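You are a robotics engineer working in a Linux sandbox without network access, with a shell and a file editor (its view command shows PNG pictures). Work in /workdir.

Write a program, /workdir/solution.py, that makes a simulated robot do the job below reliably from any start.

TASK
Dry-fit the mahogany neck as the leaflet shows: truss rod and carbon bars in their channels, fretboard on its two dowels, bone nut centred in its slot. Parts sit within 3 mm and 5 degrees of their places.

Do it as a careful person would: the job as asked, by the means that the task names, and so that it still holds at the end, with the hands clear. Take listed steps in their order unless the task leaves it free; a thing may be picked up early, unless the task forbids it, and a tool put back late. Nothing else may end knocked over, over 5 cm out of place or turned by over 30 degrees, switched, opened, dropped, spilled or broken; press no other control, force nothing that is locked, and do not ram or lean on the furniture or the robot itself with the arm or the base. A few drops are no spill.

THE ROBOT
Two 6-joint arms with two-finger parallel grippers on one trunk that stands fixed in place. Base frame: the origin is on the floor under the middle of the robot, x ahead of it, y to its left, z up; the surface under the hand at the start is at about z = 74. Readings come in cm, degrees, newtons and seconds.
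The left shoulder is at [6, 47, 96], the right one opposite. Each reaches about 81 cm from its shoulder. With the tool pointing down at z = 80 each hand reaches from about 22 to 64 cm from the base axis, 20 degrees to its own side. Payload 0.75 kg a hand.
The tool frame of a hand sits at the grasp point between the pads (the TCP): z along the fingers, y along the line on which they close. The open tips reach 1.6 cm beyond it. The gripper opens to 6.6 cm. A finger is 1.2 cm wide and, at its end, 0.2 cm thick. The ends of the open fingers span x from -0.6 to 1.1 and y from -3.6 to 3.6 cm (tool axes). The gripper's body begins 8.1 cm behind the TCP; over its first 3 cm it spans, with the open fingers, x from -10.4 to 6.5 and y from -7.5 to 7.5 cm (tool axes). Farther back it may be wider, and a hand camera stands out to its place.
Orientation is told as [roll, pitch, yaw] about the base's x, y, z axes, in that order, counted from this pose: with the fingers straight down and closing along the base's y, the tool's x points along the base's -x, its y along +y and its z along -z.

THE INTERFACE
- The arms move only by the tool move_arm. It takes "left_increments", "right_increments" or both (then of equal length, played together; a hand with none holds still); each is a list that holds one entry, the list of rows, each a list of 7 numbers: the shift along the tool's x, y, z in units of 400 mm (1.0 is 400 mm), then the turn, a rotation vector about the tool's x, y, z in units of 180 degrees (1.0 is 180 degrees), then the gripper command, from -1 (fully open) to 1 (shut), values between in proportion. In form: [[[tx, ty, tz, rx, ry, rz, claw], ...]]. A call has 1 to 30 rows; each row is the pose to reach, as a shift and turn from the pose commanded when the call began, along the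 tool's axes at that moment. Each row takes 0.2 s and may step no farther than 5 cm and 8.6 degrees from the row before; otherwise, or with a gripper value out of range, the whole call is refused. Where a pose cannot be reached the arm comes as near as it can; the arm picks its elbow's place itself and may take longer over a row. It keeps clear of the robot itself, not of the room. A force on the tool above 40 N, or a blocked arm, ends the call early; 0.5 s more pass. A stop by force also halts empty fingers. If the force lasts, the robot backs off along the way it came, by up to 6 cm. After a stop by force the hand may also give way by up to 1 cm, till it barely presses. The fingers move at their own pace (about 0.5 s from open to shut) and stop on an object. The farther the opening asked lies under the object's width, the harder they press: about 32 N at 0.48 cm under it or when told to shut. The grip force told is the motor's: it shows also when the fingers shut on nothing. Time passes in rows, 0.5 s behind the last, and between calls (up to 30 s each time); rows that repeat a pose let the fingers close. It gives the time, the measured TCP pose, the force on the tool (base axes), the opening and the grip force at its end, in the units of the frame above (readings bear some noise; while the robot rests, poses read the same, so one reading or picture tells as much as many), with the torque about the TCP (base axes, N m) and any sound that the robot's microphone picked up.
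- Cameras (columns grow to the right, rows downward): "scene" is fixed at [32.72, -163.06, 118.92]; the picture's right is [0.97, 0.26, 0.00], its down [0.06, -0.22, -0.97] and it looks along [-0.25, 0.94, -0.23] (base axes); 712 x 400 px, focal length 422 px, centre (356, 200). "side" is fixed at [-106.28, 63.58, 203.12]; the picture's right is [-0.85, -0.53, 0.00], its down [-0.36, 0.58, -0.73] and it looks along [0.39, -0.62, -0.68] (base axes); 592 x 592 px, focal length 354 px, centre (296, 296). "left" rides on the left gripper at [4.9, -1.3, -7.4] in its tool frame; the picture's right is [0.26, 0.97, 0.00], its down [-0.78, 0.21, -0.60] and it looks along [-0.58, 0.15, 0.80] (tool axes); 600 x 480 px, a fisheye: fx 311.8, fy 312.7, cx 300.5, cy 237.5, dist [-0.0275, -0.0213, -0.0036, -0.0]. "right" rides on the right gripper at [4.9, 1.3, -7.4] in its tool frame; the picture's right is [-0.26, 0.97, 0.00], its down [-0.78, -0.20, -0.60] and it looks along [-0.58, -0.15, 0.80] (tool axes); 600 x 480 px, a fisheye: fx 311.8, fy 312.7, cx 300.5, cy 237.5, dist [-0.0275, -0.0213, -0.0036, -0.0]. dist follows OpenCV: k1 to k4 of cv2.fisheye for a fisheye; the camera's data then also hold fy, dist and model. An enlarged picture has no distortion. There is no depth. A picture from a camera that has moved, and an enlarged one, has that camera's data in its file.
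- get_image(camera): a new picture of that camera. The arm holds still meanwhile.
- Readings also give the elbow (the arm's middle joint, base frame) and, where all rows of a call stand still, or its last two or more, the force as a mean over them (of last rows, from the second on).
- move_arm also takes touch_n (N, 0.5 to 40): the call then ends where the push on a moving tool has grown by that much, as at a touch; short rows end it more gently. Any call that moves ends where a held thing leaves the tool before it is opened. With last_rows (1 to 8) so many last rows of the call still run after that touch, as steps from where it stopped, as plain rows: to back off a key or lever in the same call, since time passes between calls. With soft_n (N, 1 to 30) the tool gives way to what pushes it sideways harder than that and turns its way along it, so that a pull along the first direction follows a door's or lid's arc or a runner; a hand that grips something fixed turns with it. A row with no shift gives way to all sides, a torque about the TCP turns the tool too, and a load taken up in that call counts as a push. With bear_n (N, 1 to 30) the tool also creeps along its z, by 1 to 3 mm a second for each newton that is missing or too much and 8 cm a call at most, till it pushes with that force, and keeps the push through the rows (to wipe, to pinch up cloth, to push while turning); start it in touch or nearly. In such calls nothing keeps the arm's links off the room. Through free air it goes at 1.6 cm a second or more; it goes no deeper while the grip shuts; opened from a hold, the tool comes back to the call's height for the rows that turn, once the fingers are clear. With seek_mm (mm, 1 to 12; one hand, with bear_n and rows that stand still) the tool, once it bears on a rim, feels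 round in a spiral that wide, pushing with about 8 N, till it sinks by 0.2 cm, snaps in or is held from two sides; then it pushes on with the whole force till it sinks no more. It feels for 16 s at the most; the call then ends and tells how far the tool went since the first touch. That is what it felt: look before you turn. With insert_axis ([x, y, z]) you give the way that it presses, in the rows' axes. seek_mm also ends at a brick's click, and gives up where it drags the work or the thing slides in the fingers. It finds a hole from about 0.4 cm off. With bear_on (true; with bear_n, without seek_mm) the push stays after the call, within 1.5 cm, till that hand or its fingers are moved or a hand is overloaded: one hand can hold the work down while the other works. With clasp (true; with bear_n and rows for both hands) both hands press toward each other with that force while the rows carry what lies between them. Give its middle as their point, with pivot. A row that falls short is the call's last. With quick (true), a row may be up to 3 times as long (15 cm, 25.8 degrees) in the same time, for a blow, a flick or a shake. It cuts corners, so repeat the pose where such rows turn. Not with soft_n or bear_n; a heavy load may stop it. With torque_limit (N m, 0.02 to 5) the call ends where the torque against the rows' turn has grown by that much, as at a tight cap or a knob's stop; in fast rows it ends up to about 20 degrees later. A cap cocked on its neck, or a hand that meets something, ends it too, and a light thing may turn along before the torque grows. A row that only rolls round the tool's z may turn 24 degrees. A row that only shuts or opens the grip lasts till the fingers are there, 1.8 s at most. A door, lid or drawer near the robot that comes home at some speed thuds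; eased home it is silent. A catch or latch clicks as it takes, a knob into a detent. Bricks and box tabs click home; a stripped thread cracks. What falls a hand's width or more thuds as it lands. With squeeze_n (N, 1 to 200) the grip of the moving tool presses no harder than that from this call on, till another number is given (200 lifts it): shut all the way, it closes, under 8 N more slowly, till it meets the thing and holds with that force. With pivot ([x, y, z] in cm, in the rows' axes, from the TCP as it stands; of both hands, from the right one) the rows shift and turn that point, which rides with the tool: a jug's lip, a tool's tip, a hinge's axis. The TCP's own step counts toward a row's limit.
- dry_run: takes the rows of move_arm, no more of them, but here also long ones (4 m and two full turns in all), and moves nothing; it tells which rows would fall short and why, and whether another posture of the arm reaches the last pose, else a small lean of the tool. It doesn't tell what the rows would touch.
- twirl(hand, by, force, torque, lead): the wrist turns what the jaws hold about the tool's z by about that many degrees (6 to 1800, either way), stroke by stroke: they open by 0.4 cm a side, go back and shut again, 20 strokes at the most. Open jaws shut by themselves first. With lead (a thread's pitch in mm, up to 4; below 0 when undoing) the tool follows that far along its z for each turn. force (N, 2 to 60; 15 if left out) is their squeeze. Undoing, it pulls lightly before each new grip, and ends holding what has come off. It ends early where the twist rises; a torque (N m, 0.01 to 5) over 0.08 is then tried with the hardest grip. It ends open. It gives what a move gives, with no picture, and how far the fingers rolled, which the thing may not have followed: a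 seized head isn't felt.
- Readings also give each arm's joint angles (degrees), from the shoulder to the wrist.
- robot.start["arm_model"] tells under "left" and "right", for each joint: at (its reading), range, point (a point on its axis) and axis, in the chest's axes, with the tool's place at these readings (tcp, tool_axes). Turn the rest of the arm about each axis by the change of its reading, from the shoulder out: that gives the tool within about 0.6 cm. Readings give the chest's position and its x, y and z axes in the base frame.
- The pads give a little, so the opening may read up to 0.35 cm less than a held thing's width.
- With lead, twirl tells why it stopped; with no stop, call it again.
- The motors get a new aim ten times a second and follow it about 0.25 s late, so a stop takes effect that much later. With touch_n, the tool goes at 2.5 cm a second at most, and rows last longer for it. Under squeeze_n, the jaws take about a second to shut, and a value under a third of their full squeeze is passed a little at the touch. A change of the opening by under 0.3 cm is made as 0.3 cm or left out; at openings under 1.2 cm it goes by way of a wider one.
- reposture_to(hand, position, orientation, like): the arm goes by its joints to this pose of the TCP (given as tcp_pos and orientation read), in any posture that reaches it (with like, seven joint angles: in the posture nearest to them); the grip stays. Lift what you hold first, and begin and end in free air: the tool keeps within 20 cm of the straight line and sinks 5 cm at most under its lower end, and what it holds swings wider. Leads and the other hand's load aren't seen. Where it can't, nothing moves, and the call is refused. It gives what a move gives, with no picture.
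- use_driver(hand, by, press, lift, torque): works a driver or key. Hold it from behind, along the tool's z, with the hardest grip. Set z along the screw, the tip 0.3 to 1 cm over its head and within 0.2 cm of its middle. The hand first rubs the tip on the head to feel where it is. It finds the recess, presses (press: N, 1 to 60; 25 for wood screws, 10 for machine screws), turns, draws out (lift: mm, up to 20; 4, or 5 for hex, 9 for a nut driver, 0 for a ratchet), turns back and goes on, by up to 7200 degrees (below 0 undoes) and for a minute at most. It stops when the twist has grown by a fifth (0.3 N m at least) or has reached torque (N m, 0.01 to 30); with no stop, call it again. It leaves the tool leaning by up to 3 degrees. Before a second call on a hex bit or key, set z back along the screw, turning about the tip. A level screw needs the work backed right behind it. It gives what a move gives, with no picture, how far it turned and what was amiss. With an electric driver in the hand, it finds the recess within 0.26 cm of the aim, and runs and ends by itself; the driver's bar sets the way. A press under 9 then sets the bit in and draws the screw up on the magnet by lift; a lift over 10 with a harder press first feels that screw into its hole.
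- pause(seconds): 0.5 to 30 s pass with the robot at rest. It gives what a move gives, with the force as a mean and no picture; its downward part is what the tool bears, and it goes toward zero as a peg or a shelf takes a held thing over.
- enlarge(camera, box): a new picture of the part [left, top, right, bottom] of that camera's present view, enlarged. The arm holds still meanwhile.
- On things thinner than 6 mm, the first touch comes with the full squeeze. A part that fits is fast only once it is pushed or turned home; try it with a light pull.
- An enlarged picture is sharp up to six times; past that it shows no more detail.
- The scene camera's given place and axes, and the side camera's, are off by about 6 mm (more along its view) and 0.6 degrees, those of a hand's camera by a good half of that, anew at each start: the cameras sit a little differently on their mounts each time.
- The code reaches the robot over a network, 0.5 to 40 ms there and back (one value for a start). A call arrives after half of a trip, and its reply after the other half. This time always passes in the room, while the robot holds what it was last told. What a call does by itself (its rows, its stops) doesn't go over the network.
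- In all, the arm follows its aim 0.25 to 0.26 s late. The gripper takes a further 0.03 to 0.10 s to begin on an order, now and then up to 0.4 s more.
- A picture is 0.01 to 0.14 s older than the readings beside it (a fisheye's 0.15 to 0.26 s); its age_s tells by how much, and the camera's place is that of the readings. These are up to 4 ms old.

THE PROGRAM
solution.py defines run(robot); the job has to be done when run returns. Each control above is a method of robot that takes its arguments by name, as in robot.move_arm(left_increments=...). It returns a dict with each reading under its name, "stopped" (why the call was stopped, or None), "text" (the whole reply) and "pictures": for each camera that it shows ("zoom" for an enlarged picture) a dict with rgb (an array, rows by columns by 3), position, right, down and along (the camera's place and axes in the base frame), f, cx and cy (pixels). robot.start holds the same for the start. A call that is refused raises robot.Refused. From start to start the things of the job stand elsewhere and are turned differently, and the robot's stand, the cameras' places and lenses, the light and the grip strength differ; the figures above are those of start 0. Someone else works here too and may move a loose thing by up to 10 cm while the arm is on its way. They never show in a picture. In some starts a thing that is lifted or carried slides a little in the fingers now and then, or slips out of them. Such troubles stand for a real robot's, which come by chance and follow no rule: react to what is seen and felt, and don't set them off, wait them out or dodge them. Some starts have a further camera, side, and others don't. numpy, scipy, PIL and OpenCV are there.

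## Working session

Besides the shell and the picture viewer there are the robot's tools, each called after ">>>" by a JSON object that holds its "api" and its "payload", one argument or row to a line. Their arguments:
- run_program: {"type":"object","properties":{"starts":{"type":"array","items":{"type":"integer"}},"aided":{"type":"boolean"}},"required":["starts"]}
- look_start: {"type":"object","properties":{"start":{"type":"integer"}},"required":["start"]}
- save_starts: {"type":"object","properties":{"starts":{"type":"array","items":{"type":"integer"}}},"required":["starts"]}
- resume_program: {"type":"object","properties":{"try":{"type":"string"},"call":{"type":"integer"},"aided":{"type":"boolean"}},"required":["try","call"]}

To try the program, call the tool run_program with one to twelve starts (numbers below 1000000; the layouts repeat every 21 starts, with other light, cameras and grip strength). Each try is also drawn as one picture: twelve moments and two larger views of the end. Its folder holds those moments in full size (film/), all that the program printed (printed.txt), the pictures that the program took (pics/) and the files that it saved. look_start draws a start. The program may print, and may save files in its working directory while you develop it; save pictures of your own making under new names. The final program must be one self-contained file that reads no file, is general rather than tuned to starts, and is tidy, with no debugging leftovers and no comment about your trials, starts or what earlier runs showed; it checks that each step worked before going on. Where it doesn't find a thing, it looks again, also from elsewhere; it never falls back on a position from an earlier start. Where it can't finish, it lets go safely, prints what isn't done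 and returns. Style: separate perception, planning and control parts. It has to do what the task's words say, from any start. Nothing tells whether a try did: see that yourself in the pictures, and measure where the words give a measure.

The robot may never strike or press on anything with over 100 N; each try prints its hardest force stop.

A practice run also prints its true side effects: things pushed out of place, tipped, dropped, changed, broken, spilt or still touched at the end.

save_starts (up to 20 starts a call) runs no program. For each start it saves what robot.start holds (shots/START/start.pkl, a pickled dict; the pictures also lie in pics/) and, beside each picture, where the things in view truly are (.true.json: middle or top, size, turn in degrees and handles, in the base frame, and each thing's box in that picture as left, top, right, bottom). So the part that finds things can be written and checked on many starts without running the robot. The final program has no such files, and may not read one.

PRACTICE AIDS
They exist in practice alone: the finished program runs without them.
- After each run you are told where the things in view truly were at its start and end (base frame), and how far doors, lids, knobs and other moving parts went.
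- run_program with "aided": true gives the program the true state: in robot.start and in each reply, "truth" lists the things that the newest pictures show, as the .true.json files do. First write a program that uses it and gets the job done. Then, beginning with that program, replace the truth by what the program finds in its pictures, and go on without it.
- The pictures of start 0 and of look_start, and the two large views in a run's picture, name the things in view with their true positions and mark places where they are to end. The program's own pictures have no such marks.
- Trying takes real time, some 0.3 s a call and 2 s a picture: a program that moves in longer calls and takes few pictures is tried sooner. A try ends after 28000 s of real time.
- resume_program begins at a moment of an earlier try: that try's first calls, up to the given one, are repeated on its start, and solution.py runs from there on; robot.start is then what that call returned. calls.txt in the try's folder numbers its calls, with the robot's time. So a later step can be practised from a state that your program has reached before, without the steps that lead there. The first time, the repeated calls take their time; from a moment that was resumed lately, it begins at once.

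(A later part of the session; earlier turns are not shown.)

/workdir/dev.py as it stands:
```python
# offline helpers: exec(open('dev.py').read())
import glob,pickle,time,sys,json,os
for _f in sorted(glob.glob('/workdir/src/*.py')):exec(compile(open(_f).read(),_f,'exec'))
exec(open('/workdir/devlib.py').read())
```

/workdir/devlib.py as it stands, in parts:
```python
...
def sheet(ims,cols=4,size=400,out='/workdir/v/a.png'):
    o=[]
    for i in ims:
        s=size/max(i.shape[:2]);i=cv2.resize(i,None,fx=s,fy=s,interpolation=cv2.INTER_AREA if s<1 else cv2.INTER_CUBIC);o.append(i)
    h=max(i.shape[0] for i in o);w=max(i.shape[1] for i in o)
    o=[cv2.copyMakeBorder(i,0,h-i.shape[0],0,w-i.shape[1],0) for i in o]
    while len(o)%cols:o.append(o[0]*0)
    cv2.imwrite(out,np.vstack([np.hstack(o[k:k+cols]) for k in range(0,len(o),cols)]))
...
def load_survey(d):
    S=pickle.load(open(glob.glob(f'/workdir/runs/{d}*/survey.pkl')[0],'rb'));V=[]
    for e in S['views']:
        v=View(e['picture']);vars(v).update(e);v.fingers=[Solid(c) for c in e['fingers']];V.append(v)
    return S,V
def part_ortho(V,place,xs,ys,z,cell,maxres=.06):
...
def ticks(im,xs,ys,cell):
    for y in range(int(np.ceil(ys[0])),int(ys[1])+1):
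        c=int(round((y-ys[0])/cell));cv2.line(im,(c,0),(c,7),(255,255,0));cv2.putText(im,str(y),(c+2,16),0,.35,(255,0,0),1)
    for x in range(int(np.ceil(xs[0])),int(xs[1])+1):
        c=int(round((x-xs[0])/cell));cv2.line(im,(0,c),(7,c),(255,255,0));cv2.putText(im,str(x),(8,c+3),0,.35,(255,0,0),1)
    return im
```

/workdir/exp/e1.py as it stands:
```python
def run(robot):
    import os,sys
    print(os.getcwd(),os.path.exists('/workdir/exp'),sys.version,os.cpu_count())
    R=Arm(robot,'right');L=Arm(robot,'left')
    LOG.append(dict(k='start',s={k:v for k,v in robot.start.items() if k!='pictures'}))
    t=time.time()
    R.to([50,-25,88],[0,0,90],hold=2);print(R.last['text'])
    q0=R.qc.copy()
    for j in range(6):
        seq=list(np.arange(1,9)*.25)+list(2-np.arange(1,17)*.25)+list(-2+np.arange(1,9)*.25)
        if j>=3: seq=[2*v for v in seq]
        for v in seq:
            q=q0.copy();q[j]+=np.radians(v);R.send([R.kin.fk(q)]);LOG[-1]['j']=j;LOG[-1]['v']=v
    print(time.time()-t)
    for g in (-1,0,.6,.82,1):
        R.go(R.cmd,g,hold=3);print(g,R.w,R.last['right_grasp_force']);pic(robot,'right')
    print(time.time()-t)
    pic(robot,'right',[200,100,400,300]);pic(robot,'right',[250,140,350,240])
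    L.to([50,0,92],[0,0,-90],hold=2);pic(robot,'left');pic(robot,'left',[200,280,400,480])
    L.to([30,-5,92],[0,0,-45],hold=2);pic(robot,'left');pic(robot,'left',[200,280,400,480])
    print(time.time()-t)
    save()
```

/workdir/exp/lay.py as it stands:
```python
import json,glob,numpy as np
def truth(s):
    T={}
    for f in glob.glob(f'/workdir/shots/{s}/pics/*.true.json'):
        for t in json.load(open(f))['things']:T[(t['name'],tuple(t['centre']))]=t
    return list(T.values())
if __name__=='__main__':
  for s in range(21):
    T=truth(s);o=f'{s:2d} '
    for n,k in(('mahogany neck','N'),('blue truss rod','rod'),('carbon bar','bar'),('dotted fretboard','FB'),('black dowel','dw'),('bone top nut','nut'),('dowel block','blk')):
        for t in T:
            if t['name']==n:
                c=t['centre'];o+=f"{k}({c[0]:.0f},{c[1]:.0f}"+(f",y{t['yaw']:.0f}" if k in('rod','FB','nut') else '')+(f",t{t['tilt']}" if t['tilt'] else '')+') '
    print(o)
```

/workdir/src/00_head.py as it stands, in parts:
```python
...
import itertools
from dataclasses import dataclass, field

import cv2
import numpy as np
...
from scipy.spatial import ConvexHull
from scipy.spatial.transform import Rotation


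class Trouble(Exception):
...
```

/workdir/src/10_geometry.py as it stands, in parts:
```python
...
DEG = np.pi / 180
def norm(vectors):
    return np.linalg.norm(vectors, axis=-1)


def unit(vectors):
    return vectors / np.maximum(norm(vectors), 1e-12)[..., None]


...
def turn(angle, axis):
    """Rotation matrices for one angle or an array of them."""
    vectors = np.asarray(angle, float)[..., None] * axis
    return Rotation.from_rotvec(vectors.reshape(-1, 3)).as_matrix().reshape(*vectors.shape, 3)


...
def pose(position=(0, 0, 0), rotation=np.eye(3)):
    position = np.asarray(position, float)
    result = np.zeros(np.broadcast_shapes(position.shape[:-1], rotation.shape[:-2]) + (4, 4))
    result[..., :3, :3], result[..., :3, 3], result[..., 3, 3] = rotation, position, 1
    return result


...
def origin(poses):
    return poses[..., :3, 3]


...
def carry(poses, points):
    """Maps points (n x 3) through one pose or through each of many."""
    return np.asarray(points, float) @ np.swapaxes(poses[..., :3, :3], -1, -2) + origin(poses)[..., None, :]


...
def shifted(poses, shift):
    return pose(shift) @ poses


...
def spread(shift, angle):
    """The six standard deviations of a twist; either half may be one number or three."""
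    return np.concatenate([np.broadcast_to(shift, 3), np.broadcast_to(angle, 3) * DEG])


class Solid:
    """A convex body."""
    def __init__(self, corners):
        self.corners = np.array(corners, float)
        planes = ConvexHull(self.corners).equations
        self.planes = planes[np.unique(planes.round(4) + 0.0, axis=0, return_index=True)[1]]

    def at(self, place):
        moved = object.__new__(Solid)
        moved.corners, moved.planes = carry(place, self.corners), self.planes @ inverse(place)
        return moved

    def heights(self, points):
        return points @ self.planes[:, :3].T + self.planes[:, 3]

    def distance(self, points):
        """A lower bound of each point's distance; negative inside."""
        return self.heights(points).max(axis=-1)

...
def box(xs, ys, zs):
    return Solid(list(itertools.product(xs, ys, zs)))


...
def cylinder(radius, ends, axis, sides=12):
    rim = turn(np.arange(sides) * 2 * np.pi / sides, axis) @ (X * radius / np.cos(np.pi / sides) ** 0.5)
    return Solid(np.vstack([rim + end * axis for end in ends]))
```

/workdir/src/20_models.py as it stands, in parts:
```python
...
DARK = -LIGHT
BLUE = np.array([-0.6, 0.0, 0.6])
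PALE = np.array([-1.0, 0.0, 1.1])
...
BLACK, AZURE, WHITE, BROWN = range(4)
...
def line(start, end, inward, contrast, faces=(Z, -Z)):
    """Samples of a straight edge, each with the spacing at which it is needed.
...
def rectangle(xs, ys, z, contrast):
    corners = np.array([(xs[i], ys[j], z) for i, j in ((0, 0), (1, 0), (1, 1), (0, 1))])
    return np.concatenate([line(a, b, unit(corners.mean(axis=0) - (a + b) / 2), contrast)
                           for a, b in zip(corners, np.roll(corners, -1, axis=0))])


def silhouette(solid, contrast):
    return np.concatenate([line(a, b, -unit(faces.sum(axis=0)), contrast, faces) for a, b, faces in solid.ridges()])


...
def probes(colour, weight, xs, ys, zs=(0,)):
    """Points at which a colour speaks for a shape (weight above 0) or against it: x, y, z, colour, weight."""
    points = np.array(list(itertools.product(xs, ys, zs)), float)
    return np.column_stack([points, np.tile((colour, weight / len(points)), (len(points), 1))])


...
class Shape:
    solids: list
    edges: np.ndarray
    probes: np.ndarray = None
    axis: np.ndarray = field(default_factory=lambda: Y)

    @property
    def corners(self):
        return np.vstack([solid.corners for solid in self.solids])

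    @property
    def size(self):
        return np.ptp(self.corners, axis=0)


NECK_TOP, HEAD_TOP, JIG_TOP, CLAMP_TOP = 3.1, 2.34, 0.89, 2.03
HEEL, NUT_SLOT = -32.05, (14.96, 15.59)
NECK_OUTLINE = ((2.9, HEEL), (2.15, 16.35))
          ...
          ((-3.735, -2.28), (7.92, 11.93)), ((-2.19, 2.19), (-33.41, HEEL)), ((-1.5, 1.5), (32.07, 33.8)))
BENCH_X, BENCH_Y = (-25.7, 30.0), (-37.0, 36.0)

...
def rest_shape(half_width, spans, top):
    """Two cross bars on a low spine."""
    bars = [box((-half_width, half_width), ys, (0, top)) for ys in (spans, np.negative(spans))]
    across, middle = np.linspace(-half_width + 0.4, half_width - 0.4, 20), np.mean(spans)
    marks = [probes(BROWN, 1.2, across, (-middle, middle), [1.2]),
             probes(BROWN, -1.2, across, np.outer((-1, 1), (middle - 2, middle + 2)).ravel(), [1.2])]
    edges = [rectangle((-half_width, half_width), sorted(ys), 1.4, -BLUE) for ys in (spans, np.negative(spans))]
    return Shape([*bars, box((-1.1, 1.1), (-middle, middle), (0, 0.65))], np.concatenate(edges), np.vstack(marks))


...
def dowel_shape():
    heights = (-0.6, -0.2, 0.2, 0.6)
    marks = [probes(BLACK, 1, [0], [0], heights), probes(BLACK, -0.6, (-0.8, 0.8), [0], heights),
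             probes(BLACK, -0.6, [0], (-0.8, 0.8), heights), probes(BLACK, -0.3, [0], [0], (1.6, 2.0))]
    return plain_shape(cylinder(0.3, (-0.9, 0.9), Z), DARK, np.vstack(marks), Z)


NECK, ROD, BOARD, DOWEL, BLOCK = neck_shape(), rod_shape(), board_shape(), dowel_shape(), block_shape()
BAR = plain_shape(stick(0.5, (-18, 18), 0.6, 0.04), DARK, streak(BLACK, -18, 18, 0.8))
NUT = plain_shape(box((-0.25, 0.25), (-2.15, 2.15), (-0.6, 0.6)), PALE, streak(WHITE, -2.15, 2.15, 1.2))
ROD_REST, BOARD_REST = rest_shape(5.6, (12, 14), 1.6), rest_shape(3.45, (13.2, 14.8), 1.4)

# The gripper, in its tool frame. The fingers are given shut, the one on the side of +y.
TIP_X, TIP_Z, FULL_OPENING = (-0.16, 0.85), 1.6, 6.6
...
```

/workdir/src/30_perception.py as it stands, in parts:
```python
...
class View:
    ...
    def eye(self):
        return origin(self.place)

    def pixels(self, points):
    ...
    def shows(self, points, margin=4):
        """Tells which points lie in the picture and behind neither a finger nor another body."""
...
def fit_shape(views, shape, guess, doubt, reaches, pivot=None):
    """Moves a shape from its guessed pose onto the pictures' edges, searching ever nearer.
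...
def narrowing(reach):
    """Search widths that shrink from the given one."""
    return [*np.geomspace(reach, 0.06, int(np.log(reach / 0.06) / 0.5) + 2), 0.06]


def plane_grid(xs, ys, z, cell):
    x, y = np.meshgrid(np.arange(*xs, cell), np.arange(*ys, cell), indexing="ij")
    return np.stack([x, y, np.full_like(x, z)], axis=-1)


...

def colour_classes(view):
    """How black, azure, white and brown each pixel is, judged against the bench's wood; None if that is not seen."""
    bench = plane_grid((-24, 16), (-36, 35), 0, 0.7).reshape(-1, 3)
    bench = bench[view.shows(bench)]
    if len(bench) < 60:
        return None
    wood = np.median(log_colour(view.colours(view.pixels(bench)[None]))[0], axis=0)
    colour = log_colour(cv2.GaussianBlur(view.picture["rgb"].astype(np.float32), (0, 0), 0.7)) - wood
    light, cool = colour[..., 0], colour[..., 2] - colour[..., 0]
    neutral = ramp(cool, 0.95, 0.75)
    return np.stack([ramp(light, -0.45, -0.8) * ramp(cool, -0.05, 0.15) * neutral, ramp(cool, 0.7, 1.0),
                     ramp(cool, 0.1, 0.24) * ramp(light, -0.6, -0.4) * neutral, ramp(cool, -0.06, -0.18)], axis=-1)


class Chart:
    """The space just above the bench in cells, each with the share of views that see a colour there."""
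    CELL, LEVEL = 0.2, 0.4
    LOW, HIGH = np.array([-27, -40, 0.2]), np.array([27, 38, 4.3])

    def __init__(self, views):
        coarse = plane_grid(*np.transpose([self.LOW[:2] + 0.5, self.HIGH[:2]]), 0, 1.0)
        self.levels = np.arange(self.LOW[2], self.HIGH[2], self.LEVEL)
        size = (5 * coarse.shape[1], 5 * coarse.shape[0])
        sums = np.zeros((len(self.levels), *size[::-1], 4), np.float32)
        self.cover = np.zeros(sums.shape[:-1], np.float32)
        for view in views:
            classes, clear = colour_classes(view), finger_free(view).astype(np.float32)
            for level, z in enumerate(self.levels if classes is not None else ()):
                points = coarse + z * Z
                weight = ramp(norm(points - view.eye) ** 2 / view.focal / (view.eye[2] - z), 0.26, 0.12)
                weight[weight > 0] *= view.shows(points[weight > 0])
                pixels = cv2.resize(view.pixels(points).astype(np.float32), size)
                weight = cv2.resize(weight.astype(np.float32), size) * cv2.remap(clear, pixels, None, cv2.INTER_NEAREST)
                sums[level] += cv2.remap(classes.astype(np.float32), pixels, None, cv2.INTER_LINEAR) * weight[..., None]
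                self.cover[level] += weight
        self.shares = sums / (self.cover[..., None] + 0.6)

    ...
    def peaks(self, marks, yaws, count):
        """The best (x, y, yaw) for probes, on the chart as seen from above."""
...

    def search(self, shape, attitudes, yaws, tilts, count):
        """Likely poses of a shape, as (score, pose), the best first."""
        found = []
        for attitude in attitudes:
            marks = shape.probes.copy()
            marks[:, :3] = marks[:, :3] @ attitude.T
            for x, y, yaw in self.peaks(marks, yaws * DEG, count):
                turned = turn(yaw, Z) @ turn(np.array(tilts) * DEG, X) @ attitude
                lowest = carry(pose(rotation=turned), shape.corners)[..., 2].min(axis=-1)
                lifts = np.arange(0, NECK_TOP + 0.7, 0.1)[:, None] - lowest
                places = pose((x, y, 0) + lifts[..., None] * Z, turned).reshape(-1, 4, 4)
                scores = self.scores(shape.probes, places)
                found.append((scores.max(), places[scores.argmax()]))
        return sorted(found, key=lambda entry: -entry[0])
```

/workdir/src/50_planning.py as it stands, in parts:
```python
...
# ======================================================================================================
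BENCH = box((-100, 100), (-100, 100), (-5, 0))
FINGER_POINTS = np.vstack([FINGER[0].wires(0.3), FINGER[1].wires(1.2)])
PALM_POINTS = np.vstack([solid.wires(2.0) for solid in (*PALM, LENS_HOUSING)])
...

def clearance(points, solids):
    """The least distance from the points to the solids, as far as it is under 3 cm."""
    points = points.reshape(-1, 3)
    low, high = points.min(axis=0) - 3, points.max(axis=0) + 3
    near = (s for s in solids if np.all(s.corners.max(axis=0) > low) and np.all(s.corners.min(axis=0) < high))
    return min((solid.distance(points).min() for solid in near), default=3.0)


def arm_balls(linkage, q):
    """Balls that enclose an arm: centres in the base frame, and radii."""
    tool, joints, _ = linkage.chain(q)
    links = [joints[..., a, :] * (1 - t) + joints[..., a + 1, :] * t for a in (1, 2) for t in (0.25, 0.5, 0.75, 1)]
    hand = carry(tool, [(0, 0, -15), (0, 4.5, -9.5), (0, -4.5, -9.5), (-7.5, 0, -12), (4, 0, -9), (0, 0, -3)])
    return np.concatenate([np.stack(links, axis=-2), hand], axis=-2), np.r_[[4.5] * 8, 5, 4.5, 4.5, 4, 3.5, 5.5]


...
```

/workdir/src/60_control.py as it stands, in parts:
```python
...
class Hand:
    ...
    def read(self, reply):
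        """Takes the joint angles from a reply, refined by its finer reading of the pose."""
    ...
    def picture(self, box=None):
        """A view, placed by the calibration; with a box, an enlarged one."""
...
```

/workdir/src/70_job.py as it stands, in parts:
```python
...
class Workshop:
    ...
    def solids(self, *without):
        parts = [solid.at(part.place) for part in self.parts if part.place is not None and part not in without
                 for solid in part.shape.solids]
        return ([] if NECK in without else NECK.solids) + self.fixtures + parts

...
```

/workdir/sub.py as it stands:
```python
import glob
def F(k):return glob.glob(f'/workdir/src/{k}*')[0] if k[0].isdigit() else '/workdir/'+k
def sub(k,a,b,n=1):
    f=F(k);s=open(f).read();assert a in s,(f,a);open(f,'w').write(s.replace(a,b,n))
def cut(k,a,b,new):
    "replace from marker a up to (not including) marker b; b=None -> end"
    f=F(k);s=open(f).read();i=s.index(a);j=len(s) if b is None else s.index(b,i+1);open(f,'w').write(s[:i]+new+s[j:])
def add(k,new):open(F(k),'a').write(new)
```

View /workdir/v/a.png

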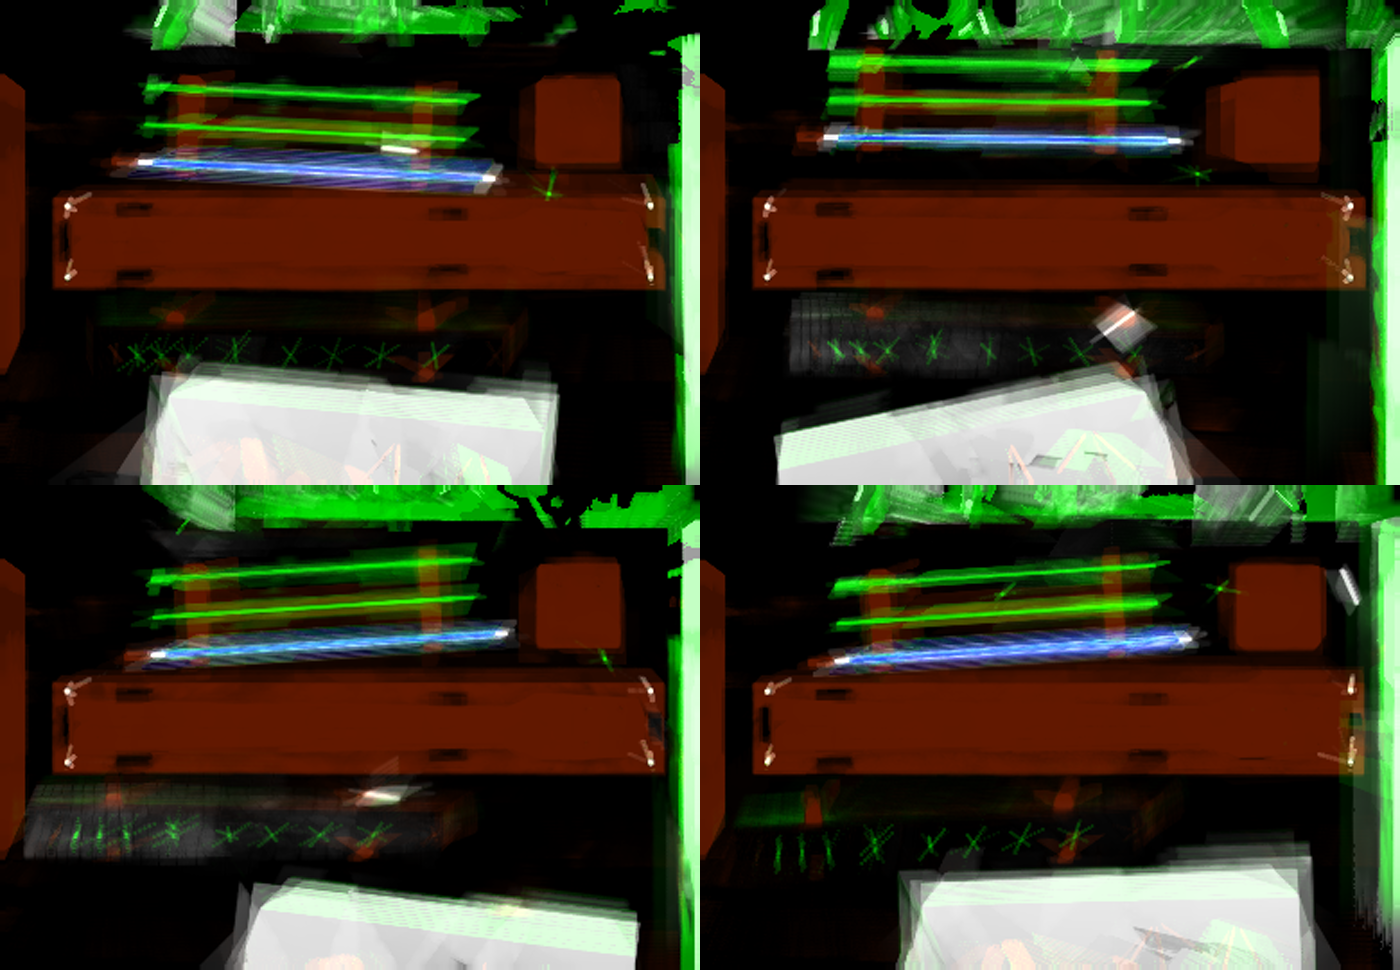

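```bash
cd /workdir && python3 - <<'EOF'
import sys;sys.path.insert(0,'/workdir/exp')
from lay import *
for s in range(21):
  T=truth(s);n=[t for t in T if t['name']=='mahogany neck'][0]['centre']
  print(s,[(t['name'][:14],np.round(np.subtract(t['centre'],(n[0],n[1],74)),1).tolist(),t['size'],t['yaw']) for t in T if 'leaflet' in t['name'] and 'neck' in t['name'] or (s==0 and ('board' in t['name'] or 'rest' in t['name']))])
EOF
cat > /tmp/a.py <<'EOF'
exec(open('/workdir/dev.py').read())
ims=[]
for d in('5','7'):
    S,V=load_survey('017_start'+d)
    ims.append(ticks(part_ortho(V,np.eye(4),(-30,30),(-44,42),0,.1,.3),(-30,30),(-44,42),.1)) if 0 else 0
    im=part_ortho(V,np.eye(4),(-30,30),(-44,42),0,.1,.3)
    for x in range(-30,31,5):cv2.putText(im,str(x),(0,(x+30)*10+4),0,.4,(0,255,255),1);cv2.line(im,(25,(x+30)*10),(40,(x+30)*10),(0,255,255))
    for y in range(-40,41,5):cv2.putText(im,str(y),((y+44)*10-8,12),0,.4,(0,255,255),1);cv2.line(im,((y+44)*10,15),((y+44)*10,30),(0,255,255))
    ims.append(im)
sheet(ims,2,860)
EOF
timeout 300 python3 /tmp/a.py
```

```text
0 [('dotted fretboa', [10.4, -8.0, 1.7], [47.0, 5.8, 0.6], -89.0), ('rod rest', [-15.2, -13.5, 0.8], [28.0, 11.2, 1.6], -89.0)]
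1 []
2 []
3 []
4 []
5 []
6 []
7 []
8 []
9 []
10 []
11 []
12 []
13 []
14 []
15 []
16 []
17 []
18 []
19 []
20 []
```

View /workdir/v/a.png

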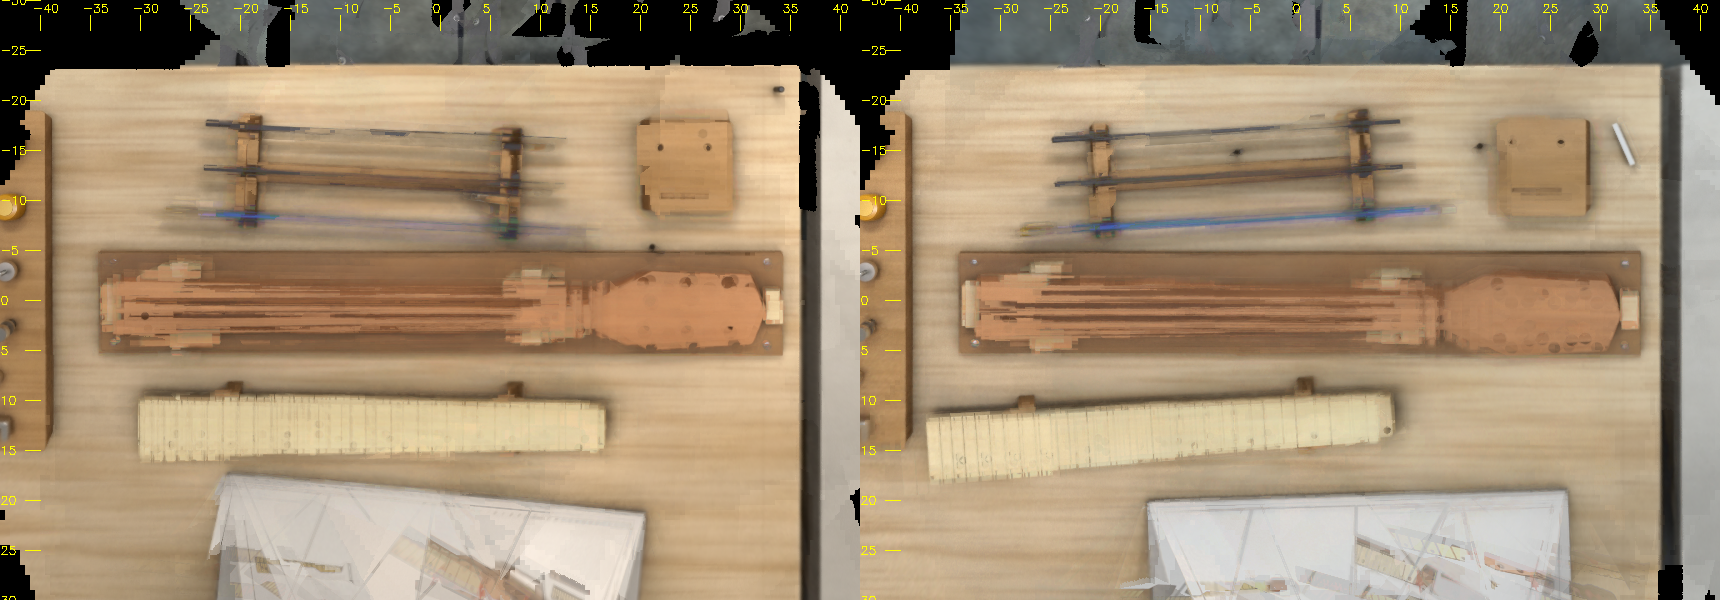

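```bash
cd /workdir && ls -t exp | head -12 && cat $(ls -t exp/e[0-9]*.py | sed -n 2,2p) && tail -40 runs/013_start1/out.txt
```

```text
e10.py
e9.py
e8.py
e7.py
e6.py
fing.pkl
fing.py
lay.py
e5.py
e4.py
arm_fit.py
ba.pkl
def run(robot):
    h=Hand(robot,'right');L=h.linkage;R0=np.diag([-1.,1,-1]);rng=np.random.default_rng(0)
    G=pose([48,-24,86],turn(10*DEG,X)@turn(np.pi/2,Z)@R0);q=L.inverse(G)
    def home(tag):
        h.send([L.forward(q-3*DEG)]*2+[L.forward(q-DEG),G,G]);a=(q-h.q)/DEG
        h.send([L.forward(q+3*DEG)]*2+[L.forward(q+DEG),G,G]);b=(q-h.q)/DEG
        print(tag,'bias',(a+b)/2,'fric',(a-b)/2)
    for i in range(4):home('base')
    for k in range(3):
        for i in range(30):h.send([twisted(G,rng.normal(size=6)*spread(.3,.6),origin(G))])
        home('small')
    for k in range(3):
        for i in range(30):h.send([twisted(G,rng.normal(size=6)*spread(.3,0),origin(G))])
        home('trans')
    for k in range(3):
        for i in range(10):h.send([twisted(G,rng.normal(size=6)*spread((3,3,1),(5,5,30)),origin(G))])
        home('big')
    for k in range(3):
        for i in range(10):h.send([G],[[-1,1,.5][i%3]])
        home('grip')
    print(robot.dry_run(right_increments=[[[0,0,0,0,0,0,-1]]])['text'])
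base bias [-0.024 -0.368 -0.155 -0.759 -0.235  0.244] fric [0.167 0.719 0.291 0.174 0.348 0.302]
base bias [ 0.032 -0.473  0.044 -0.93  -0.213  0.558] fric [0.04  0.665 0.601 0.212 0.06  0.156]
base bias [-0.15  -0.208 -0.432 -0.881 -0.041  0.424] fric [ 0.283  0.788  0.529  0.251 -0.057  0.212]
base bias [-0.011 -0.334 -0.05  -0.657 -0.231  0.363] fric [ 0.196  0.573  0.738  0.269 -0.07   0.167]
small bias [ 0.241 -0.446 -0.16  -0.96  -0.033  0.758] fric [0.248 0.899 0.019 0.065 0.447 0.452]
small bias [ 0.093 -0.448  0.017 -0.835 -0.312  0.514] fric [0.111 0.625 0.685 0.195 0.019 0.093]
small bias [ 0.159 -0.702  0.003 -0.954 -0.03   0.428] fric [0.349 0.629 0.402 0.251 0.057 0.293]
trans bias [ 0.111 -0.501  0.008 -0.901 -0.109  0.646] fric [0.118 0.762 0.377 0.226 0.107 0.201]
trans bias [ 0.144 -0.509  0.115 -0.693 -0.253  0.376] fric [ 0.219  0.672  0.862  0.243 -0.369  0.141]
trans bias [-0.057 -0.25  -0.586 -0.801  0.274  0.243] fric [0.207 0.808 0.393 0.289 0.038 0.199]
big bias [ 0.039 -0.489  0.163 -0.676 -0.301  0.413] fric [0.2   0.648 0.575 0.262 0.017 0.302]
big bias [-0.136 -0.581  0.118 -0.791 -0.141  0.168] fric [0.245 0.718 0.568 0.167 0.03  0.442]
big bias [-0.01  -0.49  -0.112 -0.823 -0.057  0.376] fric [0.352 0.764 0.473 0.294 0.015 0.441]
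grip bias [ 0.012 -0.702  0.121 -0.868 -0.132  0.42 ] fric [ 0.307  0.737  0.525  0.169 -0.04   0.523]
grip bias [ 0.143 -0.468  0.022 -0.773 -0.29   0.523] fric [0.082 0.681 0.371 0.256 0.388 0.185]
grip bias [ 0.233 -0.446 -0.107 -0.843 -0.254  0.67 ] fric [0.199 0.76  0.49  0.189 0.015 0.268]
every row is in reach
```

```bash
cd /workdir && cat exp/e8.py; for d in runs/01[0-2]*; do echo $d; grep -c . $d/out.txt; done; cut -c1-170 runs/012_start1/out.txt | tail -32
```

```text
def run(robot):
    h=Hand(robot,'right');L=h.linkage;R0=np.diag([-1.,1,-1])
    print('start miss',tw(twist_between(h.command,frame(np.array(robot.start['arm_model']['right']['tcp'])+robot.start['chest position'],*robot.start['arm_model']['right']['tool_axes']),origin(h.command))))
    for P,pitch in(([52,-24,84],10),([36,-26,84],10),([58,-4,84],35)):
        R=turn(pitch*DEG,X)@turn(np.pi/2,Z)@R0 if pitch<30 else turn(.69,Z)@turn(-pitch*DEG,Y)@R0
        G=pose(P,R);q=L.inverse(G);print(P,q/DEG)
        h.follow(np.linspace(h.q,L.inverse(shifted(G,3*Z)),14))
        up=lambda z:L.inverse(shifted(G,z*Z))
        for mode in('joint','jointoff','cart'):
            E=[];E2=[]
            for i in range(12):
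                if mode=='joint':h.follow(np.array([up(z) for z in(.6,1.2,1.2,.8,.4,.2,0)]),.7 if i<3 else .3)
                if mode=='jointoff':
                    off=np.array([.4,0,.3,.4,0,.5])*DEG
                    h.follow(np.array([up(z)-off*k for z,k in((.6,.5),(1.2,1),(1.2,1),(.8,.5),(.4,.1),(.2,0),(0,0))]),.7 if i<3 else .3)
                if mode=='cart':
                    if i==0:C=h.command
                    h.send([shifted(C,z*Z+k*np.cross(Z,unit(origin(G)-L.shoulder))) for z,k in((1.2,-.3),(2.4,-.6),(2.4,-.6),(1.6,-.3),(.8,0),(.4,0),(.2,0),(0,0))])
                e=tw(twist_between(G,L.forward(h.q),origin(G)));E.append(e)
                if mode=='cart':C=shifted(C,-e[:3]*.3)
                if i%2:
                    q0=h.q;h.send([shifted(h.command,-z*Z) for z in(.15,.3)]);E2.append(tw(twist_between(L.forward(q0),L.forward(h.q),origin(G))))
            E=np.array(E)[2:];print(mode.ljust(9),'mean',E.mean(0),'sd',E.std(0),'| on',np.mean(E2,0),np.std(E2,0))
        print('lead',h.lead/DEG)
runs/010_start0
41
runs/011_start0
0
runs/012_start1
19
start miss [-0.037 -0.004 -0.008 -0.053 -0.021  0.031]
[52, -24, 84] [ 22.988  37.011  78.061  10.491  61.396 -71.761]
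joint     mean [-0.064  0.216  0.045  0.606  0.251 -0.365] sd [0.067 0.042 0.05  0.138 0.133 0.102] | on [ 0.003 -0.002 -0.25   0.017 -0.104 -0.023] [0.034 0.022 0.031 0.
jointoff  mean [-0.031  0.026 -0.016  0.007 -0.025  0.173] sd [0.073 0.028 0.072 0.042 0.212 0.05 ] | on [-0.025  0.011 -0.334 -0.023  0.065 -0.066] [0.042 0.027 0.069 0.
cart      mean [-0.011  0.008 -0.038  0.082  0.094 -0.037] sd [0.036 0.05  0.081 0.027 0.043 0.037] | on [ 0.011  0.021 -0.296 -0.009 -0.005 -0.043] [0.04  0.013 0.062 0.
lead [[-0.259 -1.327 -0.155 -0.611 -0.059 -0.036]
 [ 0.231  0.296  0.189 -0.722  0.096  0.332]]
[36, -26, 84] [ 30.273  13.087 119.277  12.641  43.258 -68.62 ]
joint     mean [ 0.011  0.048 -0.001  0.084  0.004  0.036] sd [0.101 0.087 0.098 0.248 0.259 0.155] | on [ 0.03   0.018 -0.339 -0.     0.035 -0.041] [0.044 0.022 0.074 0.
jointoff  mean [ 0.006 -0.014 -0.013  0.001 -0.026 -0.096] sd [0.043 0.046 0.036 0.089 0.173 0.123] | on [-0.016  0.004 -0.306 -0.002 -0.002 -0.037] [0.047 0.019 0.047 0.
cart      mean [-0.019  0.007 -0.052 -0.08  -0.015  0.106] sd [0.042 0.027 0.059 0.092 0.068 0.082] | on [-0.021  0.013 -0.339 -0.     0.02  -0.168] [0.04  0.02  0.04  0.
lead [[-0.26  -1.288 -0.174 -0.896  0.319  0.509]
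 [ 0.23   0.374  0.151 -1.292  0.285  0.605]]
[58, -4, 84] [39.578 52.617 55.103 -0.042 37.28   0.069]
joint     mean [ 0.024 -0.074 -0.061 -0.154 -0.069 -0.182] sd [0.057 0.046 0.113 0.136 0.159 0.042] | on [-0.004  0.001 -0.361 -0.027  0.024  0.01 ] [0.016 0.008 0.055 0.
jointoff  mean [ 0.09  -0.091  0.007 -0.363 -0.338  0.115] sd [0.098 0.064 0.112 0.17  0.19  0.139] | on [-0.013 -0.005 -0.342 -0.044  0.065 -0.007] [0.038 0.029 0.103 0.
cart      mean [-0.     0.02  -0.054 -0.57  -0.221  0.364] sd [0.038 0.035 0.137 0.057 0.061 0.028] | on [ 0.011  0.031 -0.269  0.061 -0.053 -0.001] [0.03  0.023 0.141 0.
lead [[-0.261 -1.452 -0.07  -0.896 -0.135  0.131]
 [ 0.229  0.047  0.359 -1.292  0.058 -0.151]]
```

```bash
cd /workdir && cat > /tmp/p.py <<'EOF'
exec(open('/workdir/sub.py').read())
# ---- geometry
sub('10','''    def heights(self, points):''','''    def grown(self, margin):
        larger = object.__new__(Solid)
        larger.corners, larger.planes = self.corners, self.planes - (0, 0, 0, margin)
        return larger

    def heights(self, points):''')
# ---- models
sub('20','BENCH_X, BENCH_Y = (-25.7, 30.0), (-37.0, 36.0)','BENCH_X, BENCH_Y = (-23.5, 40.0), (-39.0, 36.0)')
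sub('20','''BLUE = np.array''','''SOOT = np.array([-0.9, 0.0, 0.45])
BLUE = np.array''')
sub('20','cylinder(0.3, (-0.9, 0.9), Z), DARK,','cylinder(0.3, (-0.9, 0.9), Z), SOOT,')
sub('20','0.6, 0.04), DARK,','0.6, 0.04), SOOT,')
sub('20','''    @property
    def size(self):
        return np.ptp(self.corners, axis=0)
''','''    @property
    def size(self):
        return np.ptp(self.corners, axis=0)

    @cached_property
    def wires(self):
        return np.vstack([solid.wires(min(0.7, self.size.max() / 8)) for solid in self.solids])

    def solids_at(self, place):
        return [solid.at(place) for solid in self.solids]
''')
sub('00','from dataclasses import dataclass, field\n','from dataclasses import dataclass, field\nfrom functools import cached_property\n')
sub('20','''# The gripper, in its tool frame''','''HARDWARE_TRAY = [box((-20, 16), (-70, BENCH_Y[0]), (0, 2)), box((-20, 16), (-70, -40.5), (0, 4.5))]


def leaflet_solid(ends):
    """The standing leaflet, from the two ends of its foot."""
    along = unit(ends[1] - ends[0])
    back = np.cross(along, Z)
    return Solid([end + side * 1.5 * along + depth * back + z * Z for end, side in zip(ends, (-1, 1))
                  for depth, z in ((-0.3, 0), (10.5, 27.5), (15, 27.5), (22, 0))])


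# The gripper, in its tool frame''')
# ---- perception
sub('30','''                weight[weight > 0] *= view.shows(points[weight > 0])
''','''                weight *= on_bench(view.eye + (points - view.eye) * view.eye[2] / (view.eye[2] - z), 0.4)
                weight[weight > 0] *= view.shows(points[weight > 0])
''')
sub('30','''def colour_classes(view):''','''def on_bench(points, margin):
    return (points[..., 0] > BENCH_X[0] + margin) & (points[..., 1] < BENCH_Y[1] - margin)


def colour_classes(view):''')
sub('30','plane_grid((-24, 16), (-36, 35), 0, 0.7)','plane_grid((BENCH_X[0] + 1, 16), (BENCH_Y[0] + 1, BENCH_Y[1] - 1), 0, 0.7)')
sub('30','LOW, HIGH = np.array([-27, -40, 0.2]), np.array([27, 38, 4.3])','LOW, HIGH = np.array([-25, -40, 0.2]), np.array([27, 38, 5.1])')
cut('30','    def search(self, shape',None,'''    def search(self, shape, attitudes, yaws, tilts, count, solids):
        """Likely poses of a shape that rests on the bench or on one of the solids, as (score, pose), the best first."""
        found = []
        for attitude in attitudes:
            marks = shape.probes.copy()
            marks[:, :3] = marks[:, :3] @ attitude.T
            for x, y, yaw in self.peaks(marks, yaws * DEG, count):
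                turned = turn(yaw, Z) @ turn(np.array(tilts) * DEG, X) @ attitude
                lowest = carry(pose(rotation=turned), shape.corners)[..., 2].min(axis=-1)
                lifts = np.arange(0, NECK_TOP + 0.7, 0.1)[:, None] - lowest
                places = pose((x, y, 0) + lifts[..., None] * Z, turned).reshape(-1, 4, 4)
                scores = self.scores(shape.probes, places)
                resting = (i for i in np.argsort(-scores)[:30] if rests_on(shape, places[i], solids))
                found += [(scores[i], places[i]) for i in itertools.islice(resting, 1)]
        return sorted(found, key=lambda entry: -entry[0])

    def erase(self, solid):
        """Forgets the colours under and around a solid."""
        cells = plane_grid(*np.transpose([self.LOW[:2] + self.CELL / 2, self.HIGH[:2]]), self.LOW[2], self.CELL)
        self.shares[:, solid.distance(cells) < 1] = 0

    def leaflet(self):
        """The leaflet as an obstacle, from the large white patch behind the neck; None if there is none."""
        white = (self.shares[0, ..., WHITE] > 0.45).astype(np.uint8)
        white[:int((8 - self.LOW[0]) / self.CELL)] = 0
        count, labels, boxes, _ = cv2.connectedComponentsWithStats(cv2.morphologyEx(white, cv2.MORPH_OPEN, np.ones((7, 7))))
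        if count < 2 or boxes[1:, cv2.CC_STAT_WIDTH].max() * self.CELL < 15:
            return None
        patch = labels == 1 + boxes[1:, cv2.CC_STAT_WIDTH].argmax()
        columns = np.flatnonzero(patch.any(axis=0))
        xs, ys = (self.LOW[:2] + np.column_stack([patch.argmax(axis=0)[columns], columns]) * self.CELL).T
        slope, offset = siegelslopes(xs, ys)
        return leaflet_solid(np.array([(offset + slope * y, y, 0) for y in ys[[0, -1]]]))


def rests_on(shape, place, solids):
    """Tells whether a shape touches the bench or a solid and sticks in none."""
    return -0.35 < clearance(carry(place, shape.wires), [BENCH, *solids]) < 0.3


def near_views(views, shape, place, count=12):
    """The views that show a shape most sharply."""
    points = carry(place, shape.wires[::max(1, len(shape.wires) // 40)])
    worth = [view.shows(points).mean() * view.focal / norm(view.eye - origin(place)) for view in views]
    return [views[i] for i in np.argsort(worth)[::-1][:count] if worth[i] > 0]
''')
sub('00','from scipy.spatial.transform import Rotation\n','from scipy.spatial.transform import Rotation\nfrom scipy.stats import siegelslopes\n')
# clearance & BENCH belong to geometry/models now
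s=open(F('50')).read();i=s.index('def clearance');j=s.index('def arm_balls');cl=s[i:j];open(F('50'),'w').write(s[:i]+s[j:])
add('10','\n\n'+cl.rstrip()+'\n')
sub('50','BENCH = box((-100, 100), (-100, 100), (-5, 0))\n','')
sub('20','HARDWARE_TRAY =','BENCH = box((-100, 100), (-100, 100), (-5, 0))\nHARDWARE_TRAY =')
EOF
python3 /tmp/p.py && cat > /tmp/a.py <<'EOF'
exec(open('/workdir/dev.py').read())
ims=[];I=[np.eye(3)]
for d in('5','6','18','7'):
    S,V=load_survey('017_start'+d);t=time.time()
    for v in V:v.screens=NECK.solids[:3]
    C=Chart(V);L=C.leaflet();print(d,time.time()-t,L.corners[[0,4]].round(1).tolist());C.erase(L)
    sol=NECK.solids+[L]+HARDWARE_TRAY
    for n,sh,att,yaws,tilts,c,dt in(('block',BLOCK,I,np.arange(0,90,3.),[0],3,spread((.5,.5,.03),(.1,.1,4))),('rest',ROD_REST,I,np.arange(0,180,2.),[0],3,spread((.5,.5,.03),(.1,.1,2))),('board',BOARD,I,np.arange(0,360,1.),[0],3,spread(.3,1)),
        ('rod',ROD,I,np.arange(0,360,1.),np.arange(-4,4.1,.5),2,spread(.3,1)),('bar',BAR,I,np.arange(0,180,1.),np.arange(-4,4.1,.5),12,spread(.3,1)),
        ('nut',NUT,[np.eye(3),turn(np.pi/2,Y)],np.arange(0,180,5.),np.arange(-40,41,5),8,spread(.3,6)),('dowel',DOWEL,[np.eye(3),turn(np.pi/2,X)],np.arange(0,180,20.),[0],40,spread(.3,3))):
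        t=time.time();R=C.search(sh,att,yaws,tilts,c,sol);o=[];t1=time.time()-t
        if n=='board':R=C.search(sh,att,yaws,tilts,c,sol+[box((-50,50),(-50,50),(0,1.4))])
        for v in V:v.screens=sol
        for k,(s,p) in enumerate(R[:4 if n in('dowel','nut') else 2]):
            f=fit_shape(near_views(V,sh,p),sh,p,dt,narrowing(.4));p=f.place
            o.append('%.2f q%.2f/%d (%.1f %.1f %.2f) y%.0f t%.0f'%(s,f.quality,f.count,*origin(p),np.arctan2(p[1,0],p[0,0])/DEG,np.arccos(p[2,2])/DEG))
            if k<(2 if n=='bar' else 1) and n!='dowel':sol=sol+sh.solids_at(p)
            if k==0 and n=='board':sol=sol+BOARD_REST.solids_at(shifted(p,-p[2,3]*Z))
        print('  ',n,'%.1f+%.1fs'%(t1,time.time()-t-t1),' | '.join(o))
EOF
timeout 500 python3 /tmp/a.py
```

```text
5 3.032543182373047 [[16.5, -23.5, 0.0], [20.8, 21.7, 0.0]]
   block 0.2+0.4s 0.79 q0.94/267 (-13.6 24.5 1.00) y-0 t0 | 0.37 q0.05/261 (0.6 -29.8 3.80) y85 t0
   rest 0.4+0.4s 0.74 q0.19/190 (-12.3 -6.0 -0.00) y177 t0 | 0.50 q0.08/159 (5.0 -25.5 2.80) y176 t0
   board 1.6+2.1s 0.45 q0.76/2108 (11.4 -6.5 1.70) y-0 t0 | 0.14 q0.14/1521 (-22.3 -23.0 3.04) y125 t1
   rod 3.3+0.5s 1.05 q0.95/783 (-8.1 -6.2 1.84) y-3 t1 | 0.91 q0.68/769 (-7.9 -3.1 1.85) y177 t1
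   bar 1.0+0.5s 0.82 q0.96/631 (-12.3 -6.0 1.69) y177 t0 | 0.74 q0.98/449 (-16.5 -5.8 1.72) y177 t0
   nut 0.4+0.9s 0.86 q0.85/96 (-10.3 4.6 1.47) y174 t26 | 0.56 q0.31/105 (-10.3 4.4 1.78) y79 t83 | 0.52 q0.75/64 (-8.8 -23.2 1.74) y177 t6 | 0.51 q0.54/50 (-8.9 -24.3 1.74) y-1 t27
   dowel 0.1+0.7s 0.74 q0.35/69 (-16.6 -6.2 1.21) y40 t2 | 0.70 q0.54/57 (-12.8 -16.2 2.27) y40 t6 | 0.70 q0.44/54 (-15.6 11.9 1.36) y60 t3 | 0.66 q0.73/11 (-17.3 -21.8 1.32) y40 t3
6 3.2611899375915527 [[25.2, -32.7, 0.0], [15.7, 13.0, 0.0]]
   block 0.2+0.4s 0.73 q0.93/238 (-13.5 24.5 1.04) y0 t0 | 0.45 q0.16/256 (0.0 29.1 2.00) y-0 t0
   rest 0.5+0.4s 0.70 q0.23/155 (-15.6 -8.2 -0.00) y179 t0 | 0.62 q0.25/137 (-17.4 -8.1 0.00) y179 t0
   board 1.9+2.4s 0.43 q0.74/1841 (11.1 -6.6 1.64) y-1 t1 | 0.27 q0.15/1429 (-21.7 -13.6 1.72) y42 t0
   rod 3.6+0.6s 1.07 q0.89/656 (-11.5 -7.9 1.85) y-1 t1 | 0.85 q0.36/687 (-11.5 -4.4 1.85) y179 t1
   bar 1.2+0.5s 0.79 q0.95/483 (-15.7 -7.8 1.68) y179 t0 | 0.74 q0.96/329 (-19.9 -7.5 1.75) y179 t1
   nut 0.5+0.8s 0.82 q0.90/105 (9.0 6.7 2.53) y36 t0 | 0.64 q0.92/84 (-11.3 10.0 1.78) y-1 t2 | 0.59 q0.54/87 (-11.3 11.9 1.81) y-180 t1
   dowel 0.2+0.7s 0.73 q0.57/14 (-19.7 10.0 1.13) y40 t1 | 0.65 q0.49/65 (-15.8 -10.0 1.82) y40 t3 | 0.62 q0.41/22 (-15.8 -16.6 1.25) y40 t1 | 0.62 q0.55/44 (-15.7 -7.2 1.27) y40 t0
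18 4.205098390579224 [[19.5, -13.2, 0.0], [25.3, 31.9, 0.0]]
   block 0.2+0.4s 0.76 q0.93/253 (-13.5 24.5 0.98) y-0 t0 | 0.45 q0.12/282 (0.1 29.7 2.00) y84 t0
   rest 0.5+0.5s 0.74 q0.19/199 (-13.4 -5.0 -0.00) y3 t0 | 0.52 q0.22/158 (5.6 -25.2 2.80) y-180 t0
   board 1.9+2.7s 0.56 q0.82/2329 (10.8 -13.3 1.70) y0 t1 | 0.24 q0.38/2398 (9.6 -13.4 1.69) y4 t0
   rod 3.7+0.6s 0.99 q0.92/762 (-9.2 -4.8 1.85) y4 t0 | 0.83 q0.64/747 (-9.4 -1.6 1.88) y-176 t0
   bar 1.2+0.6s 0.78 q0.94/633 (-13.4 -5.1 1.71) y4 t0 | 0.72 q0.97/457 (-17.6 -5.3 1.74) y4 t0
   nut 0.5+1.2s 0.74 q0.93/118 (7.7 2.5 1.52) y175 t28 | 0.49 q0.78/55 (-8.1 -21.6 1.76) y-177 t7 | 0.47 q0.66/71 (-10.3 14.4 1.78) y4 t10 | 0.44 q0.43/77 (-10.4 15.4 2.11) y6 t29
   dowel 0.3+0.8s 0.61 q1.00/45 (-7.6 27.4 0.86) y80 t0 | 0.60 q0.81/21 (-16.4 -22.3 1.84) y-1 t89 | 0.58 q0.89/55 (-12.3 -22.1 1.75) y2 t88 | 0.58 q0.58/69 (-14.4 12.5 1.96) y40 t4
7 4.24762225151062 [[19.6, -16.7, 0.0], [18.4, 28.3, 0.0]]
   block 0.2+0.5s 0.84 q0.94/274 (-13.6 24.5 1.08) y-0 t0 | 0.34 q0.04/305 (-0.2 -29.7 3.80) y5 t0
   rest 0.5+0.5s 0.64 q0.05/208 (-12.6 -7.3 -0.00) y3 t0 | 0.51 q0.27/161 (0.9 -25.1 3.00) y0 t0
   board 1.9+2.6s 0.32 q0.85/2160 (11.9 -13.2 1.66) y4 t0 | 0.19 q0.35/2311 (10.4 -13.4 1.68) y9 t0
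   rod 3.9+0.6s 1.08 q0.83/815 (-8.5 -6.6 1.85) y4 t1 | 0.88 q0.59/805 (-8.7 -3.3 1.85) y-177 t1
   bar 1.2+0.6s 0.84 q0.97/634 (-12.7 -6.8 1.73) y4 t1 | 0.74 q0.60/494 (-16.9 -6.8 1.74) y4 t0
   nut 0.5+0.5s 0.84 q0.70/43 (-15.7 32.4 1.16) y114 t10 | 0.50 q0.51/86 (-7.6 -22.9 2.38) y7 t30
   dowel 0.2+0.9s 0.68 q0.46/46 (-12.0 -18.2 1.26) y40 t1 | 0.67 q0.35/66 (-11.7 -22.5 1.49) y40 t2 | 0.63 q0.56/36 (-12.3 -13.0 1.29) y40 t3 | 0.63 q0.45/44 (-12.2 -15.2 1.42) y40 t4
```

```bash
cd /workdir && cat > /tmp/p.py <<'EOF'
exec(open('/workdir/sub.py').read())
sub('20','''    edges = [rectangle((-half_width, half_width), sorted(ys), 1.4, -BLUE) for ys in (spans, np.negative(spans))]
''','''    edges = [silhouette(bar, -BLUE) for bar in bars]
''')
sub('30','''    def __init__(self, views):
        coarse''','''    def __init__(self, views, sticks=()):
        """The sticks, given by their two ends, are left out of every picture."""
        coarse''')
sub('30','''            for level, z in enumerate(self.levels if''','''            for spot in (spot for ends in sticks for spot in np.linspace(*ends, 90)):
                if unit(spot - view.eye) @ view.place[:3, 2] > 0.5:
                    radius = 0.62 * view.focal / ((spot - view.eye) @ view.place[:3, 2]) + 1.5
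                    cv2.circle(clear, view.pixels(spot).round().astype(int).tolist(), int(radius), 0, -1)
            for level, z in enumerate(self.levels if''')
EOF
python3 /tmp/p.py && python3 - <<'EOF'
s=open('/tmp/a.py').read()
s=s.replace("        t=time.time();R=","        if n=='nut':C=Chart(V0(V),ST);C.erase(L)\n        t=time.time();R=")
s=s.replace("    sol=NECK","    ST=[];sol=NECK")
s=s.replace("and n!='dowel':sol=sol+sh.solids_at(p)","and n!='dowel':sol=sol+sh.solids_at(p);ST+=[carry(p,np.outer((-.5,.5),sh.size*Y))] if n in('rod','bar') else []")
s=s.replace("ims=[];","def V0(V):\n    for v in V:v.screens=NECK.solids[:3]\n    return V\nims=[];")
s=s.replace("        print('  ',n","        if n in('rest','nut','dowel'):print('  ',n")
open('/tmp/a.py','w').write(s)
EOF
timeout 500 python3 /tmp/a.py
```

```text
5 4.0077292919158936 [[16.5, -23.5, 0.0], [20.8, 21.7, 0.0]]
   rest 0.5+0.4s 0.74 q0.54/305 (-12.3 -6.0 -0.01) y177 t0 | 0.50 q0.03/248 (5.2 -25.5 2.80) y177 t0
   nut 0.5+0.5s 0.85 q0.85/96 (-10.3 4.6 1.47) y174 t26 | 0.54 q0.31/105 (-10.3 4.4 1.77) y91 t87
   dowel 0.2+0.7s 0.65 q0.96/77 (-5.4 21.2 0.83) y120 t3 | 0.48 q1.00/2 (-21.1 33.5 1.10) y40 t0 | 0.22 q0.34/39 (12.5 -24.7 2.14) y80 t1 | 0.17 q0.27/32 (12.8 8.5 2.00) y81 t0
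6 4.076620578765869 [[25.2, -32.7, 0.0], [15.7, 13.0, 0.0]]
   rest 0.5+0.4s 0.70 q0.58/229 (-15.7 -7.8 -0.01) y179 t0 | 0.62 q0.54/195 (-17.5 -7.8 0.00) y179 t0
   nut 0.5+0.2s 0.82 q0.90/105 (9.0 6.7 2.53) y36 t0
   dowel 0.3+0.7s 0.44 q1.00/52 (-7.6 15.5 0.86) y40 t2 | 0.30 q1.00/18 (-20.1 14.8 1.08) y80 t1 | 0.25 q0.40/29 (12.0 -24.8 2.20) y80 t1 | 0.24 q0.21/42 (11.3 -14.0 2.74) y40 t3
18 3.5662100315093994 [[19.5, -13.2, 0.0], [25.3, 31.9, 0.0]]
   rest 0.4+0.4s 0.74 q0.58/306 (-13.4 -5.0 -0.03) y3 t0 | 0.52 q0.11/247 (5.5 -25.7 2.80) y179 t0
   nut 0.5+0.3s 0.74 q0.93/118 (7.7 2.5 1.52) y175 t28
   dowel 0.3+0.6s 0.61 q1.00/45 (-7.6 27.4 0.86) y80 t0 | 0.46 q0.57/30 (11.7 -31.4 2.64) y40 t1 | 0.41 q0.19/16 (-7.3 36.2 0.95) y40 t0 | 0.40 q0.56/32 (11.7 -28.9 2.70) y60 t1
7 3.4915246963500977 [[19.6, -16.7, 0.0], [18.4, 28.3, 0.0]]
   rest 0.4+0.4s 0.64 q0.57/314 (-12.7 -6.9 0.01) y4 t0 | 0.51 q0.13/257 (1.0 -25.6 3.00) y0 t0
   nut 0.4+0.4s 0.84 q0.70/43 (-15.7 32.4 1.16) y114 t10 | 0.24 q0.25/61 (2.1 32.7 2.78) y88 t45
   dowel 0.2+0.5s 0.57 q0.99/83 (-14.9 -6.3 0.89) y79 t2 | 0.54 q1.00/68 (-15.4 18.0 0.84) y20 t1 | 0.37 q0.50/2 (-22.5 36.2 0.90) y40 t0 | 0.37 q0.50/2 (-22.3 36.2 0.90) y40 t0
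```

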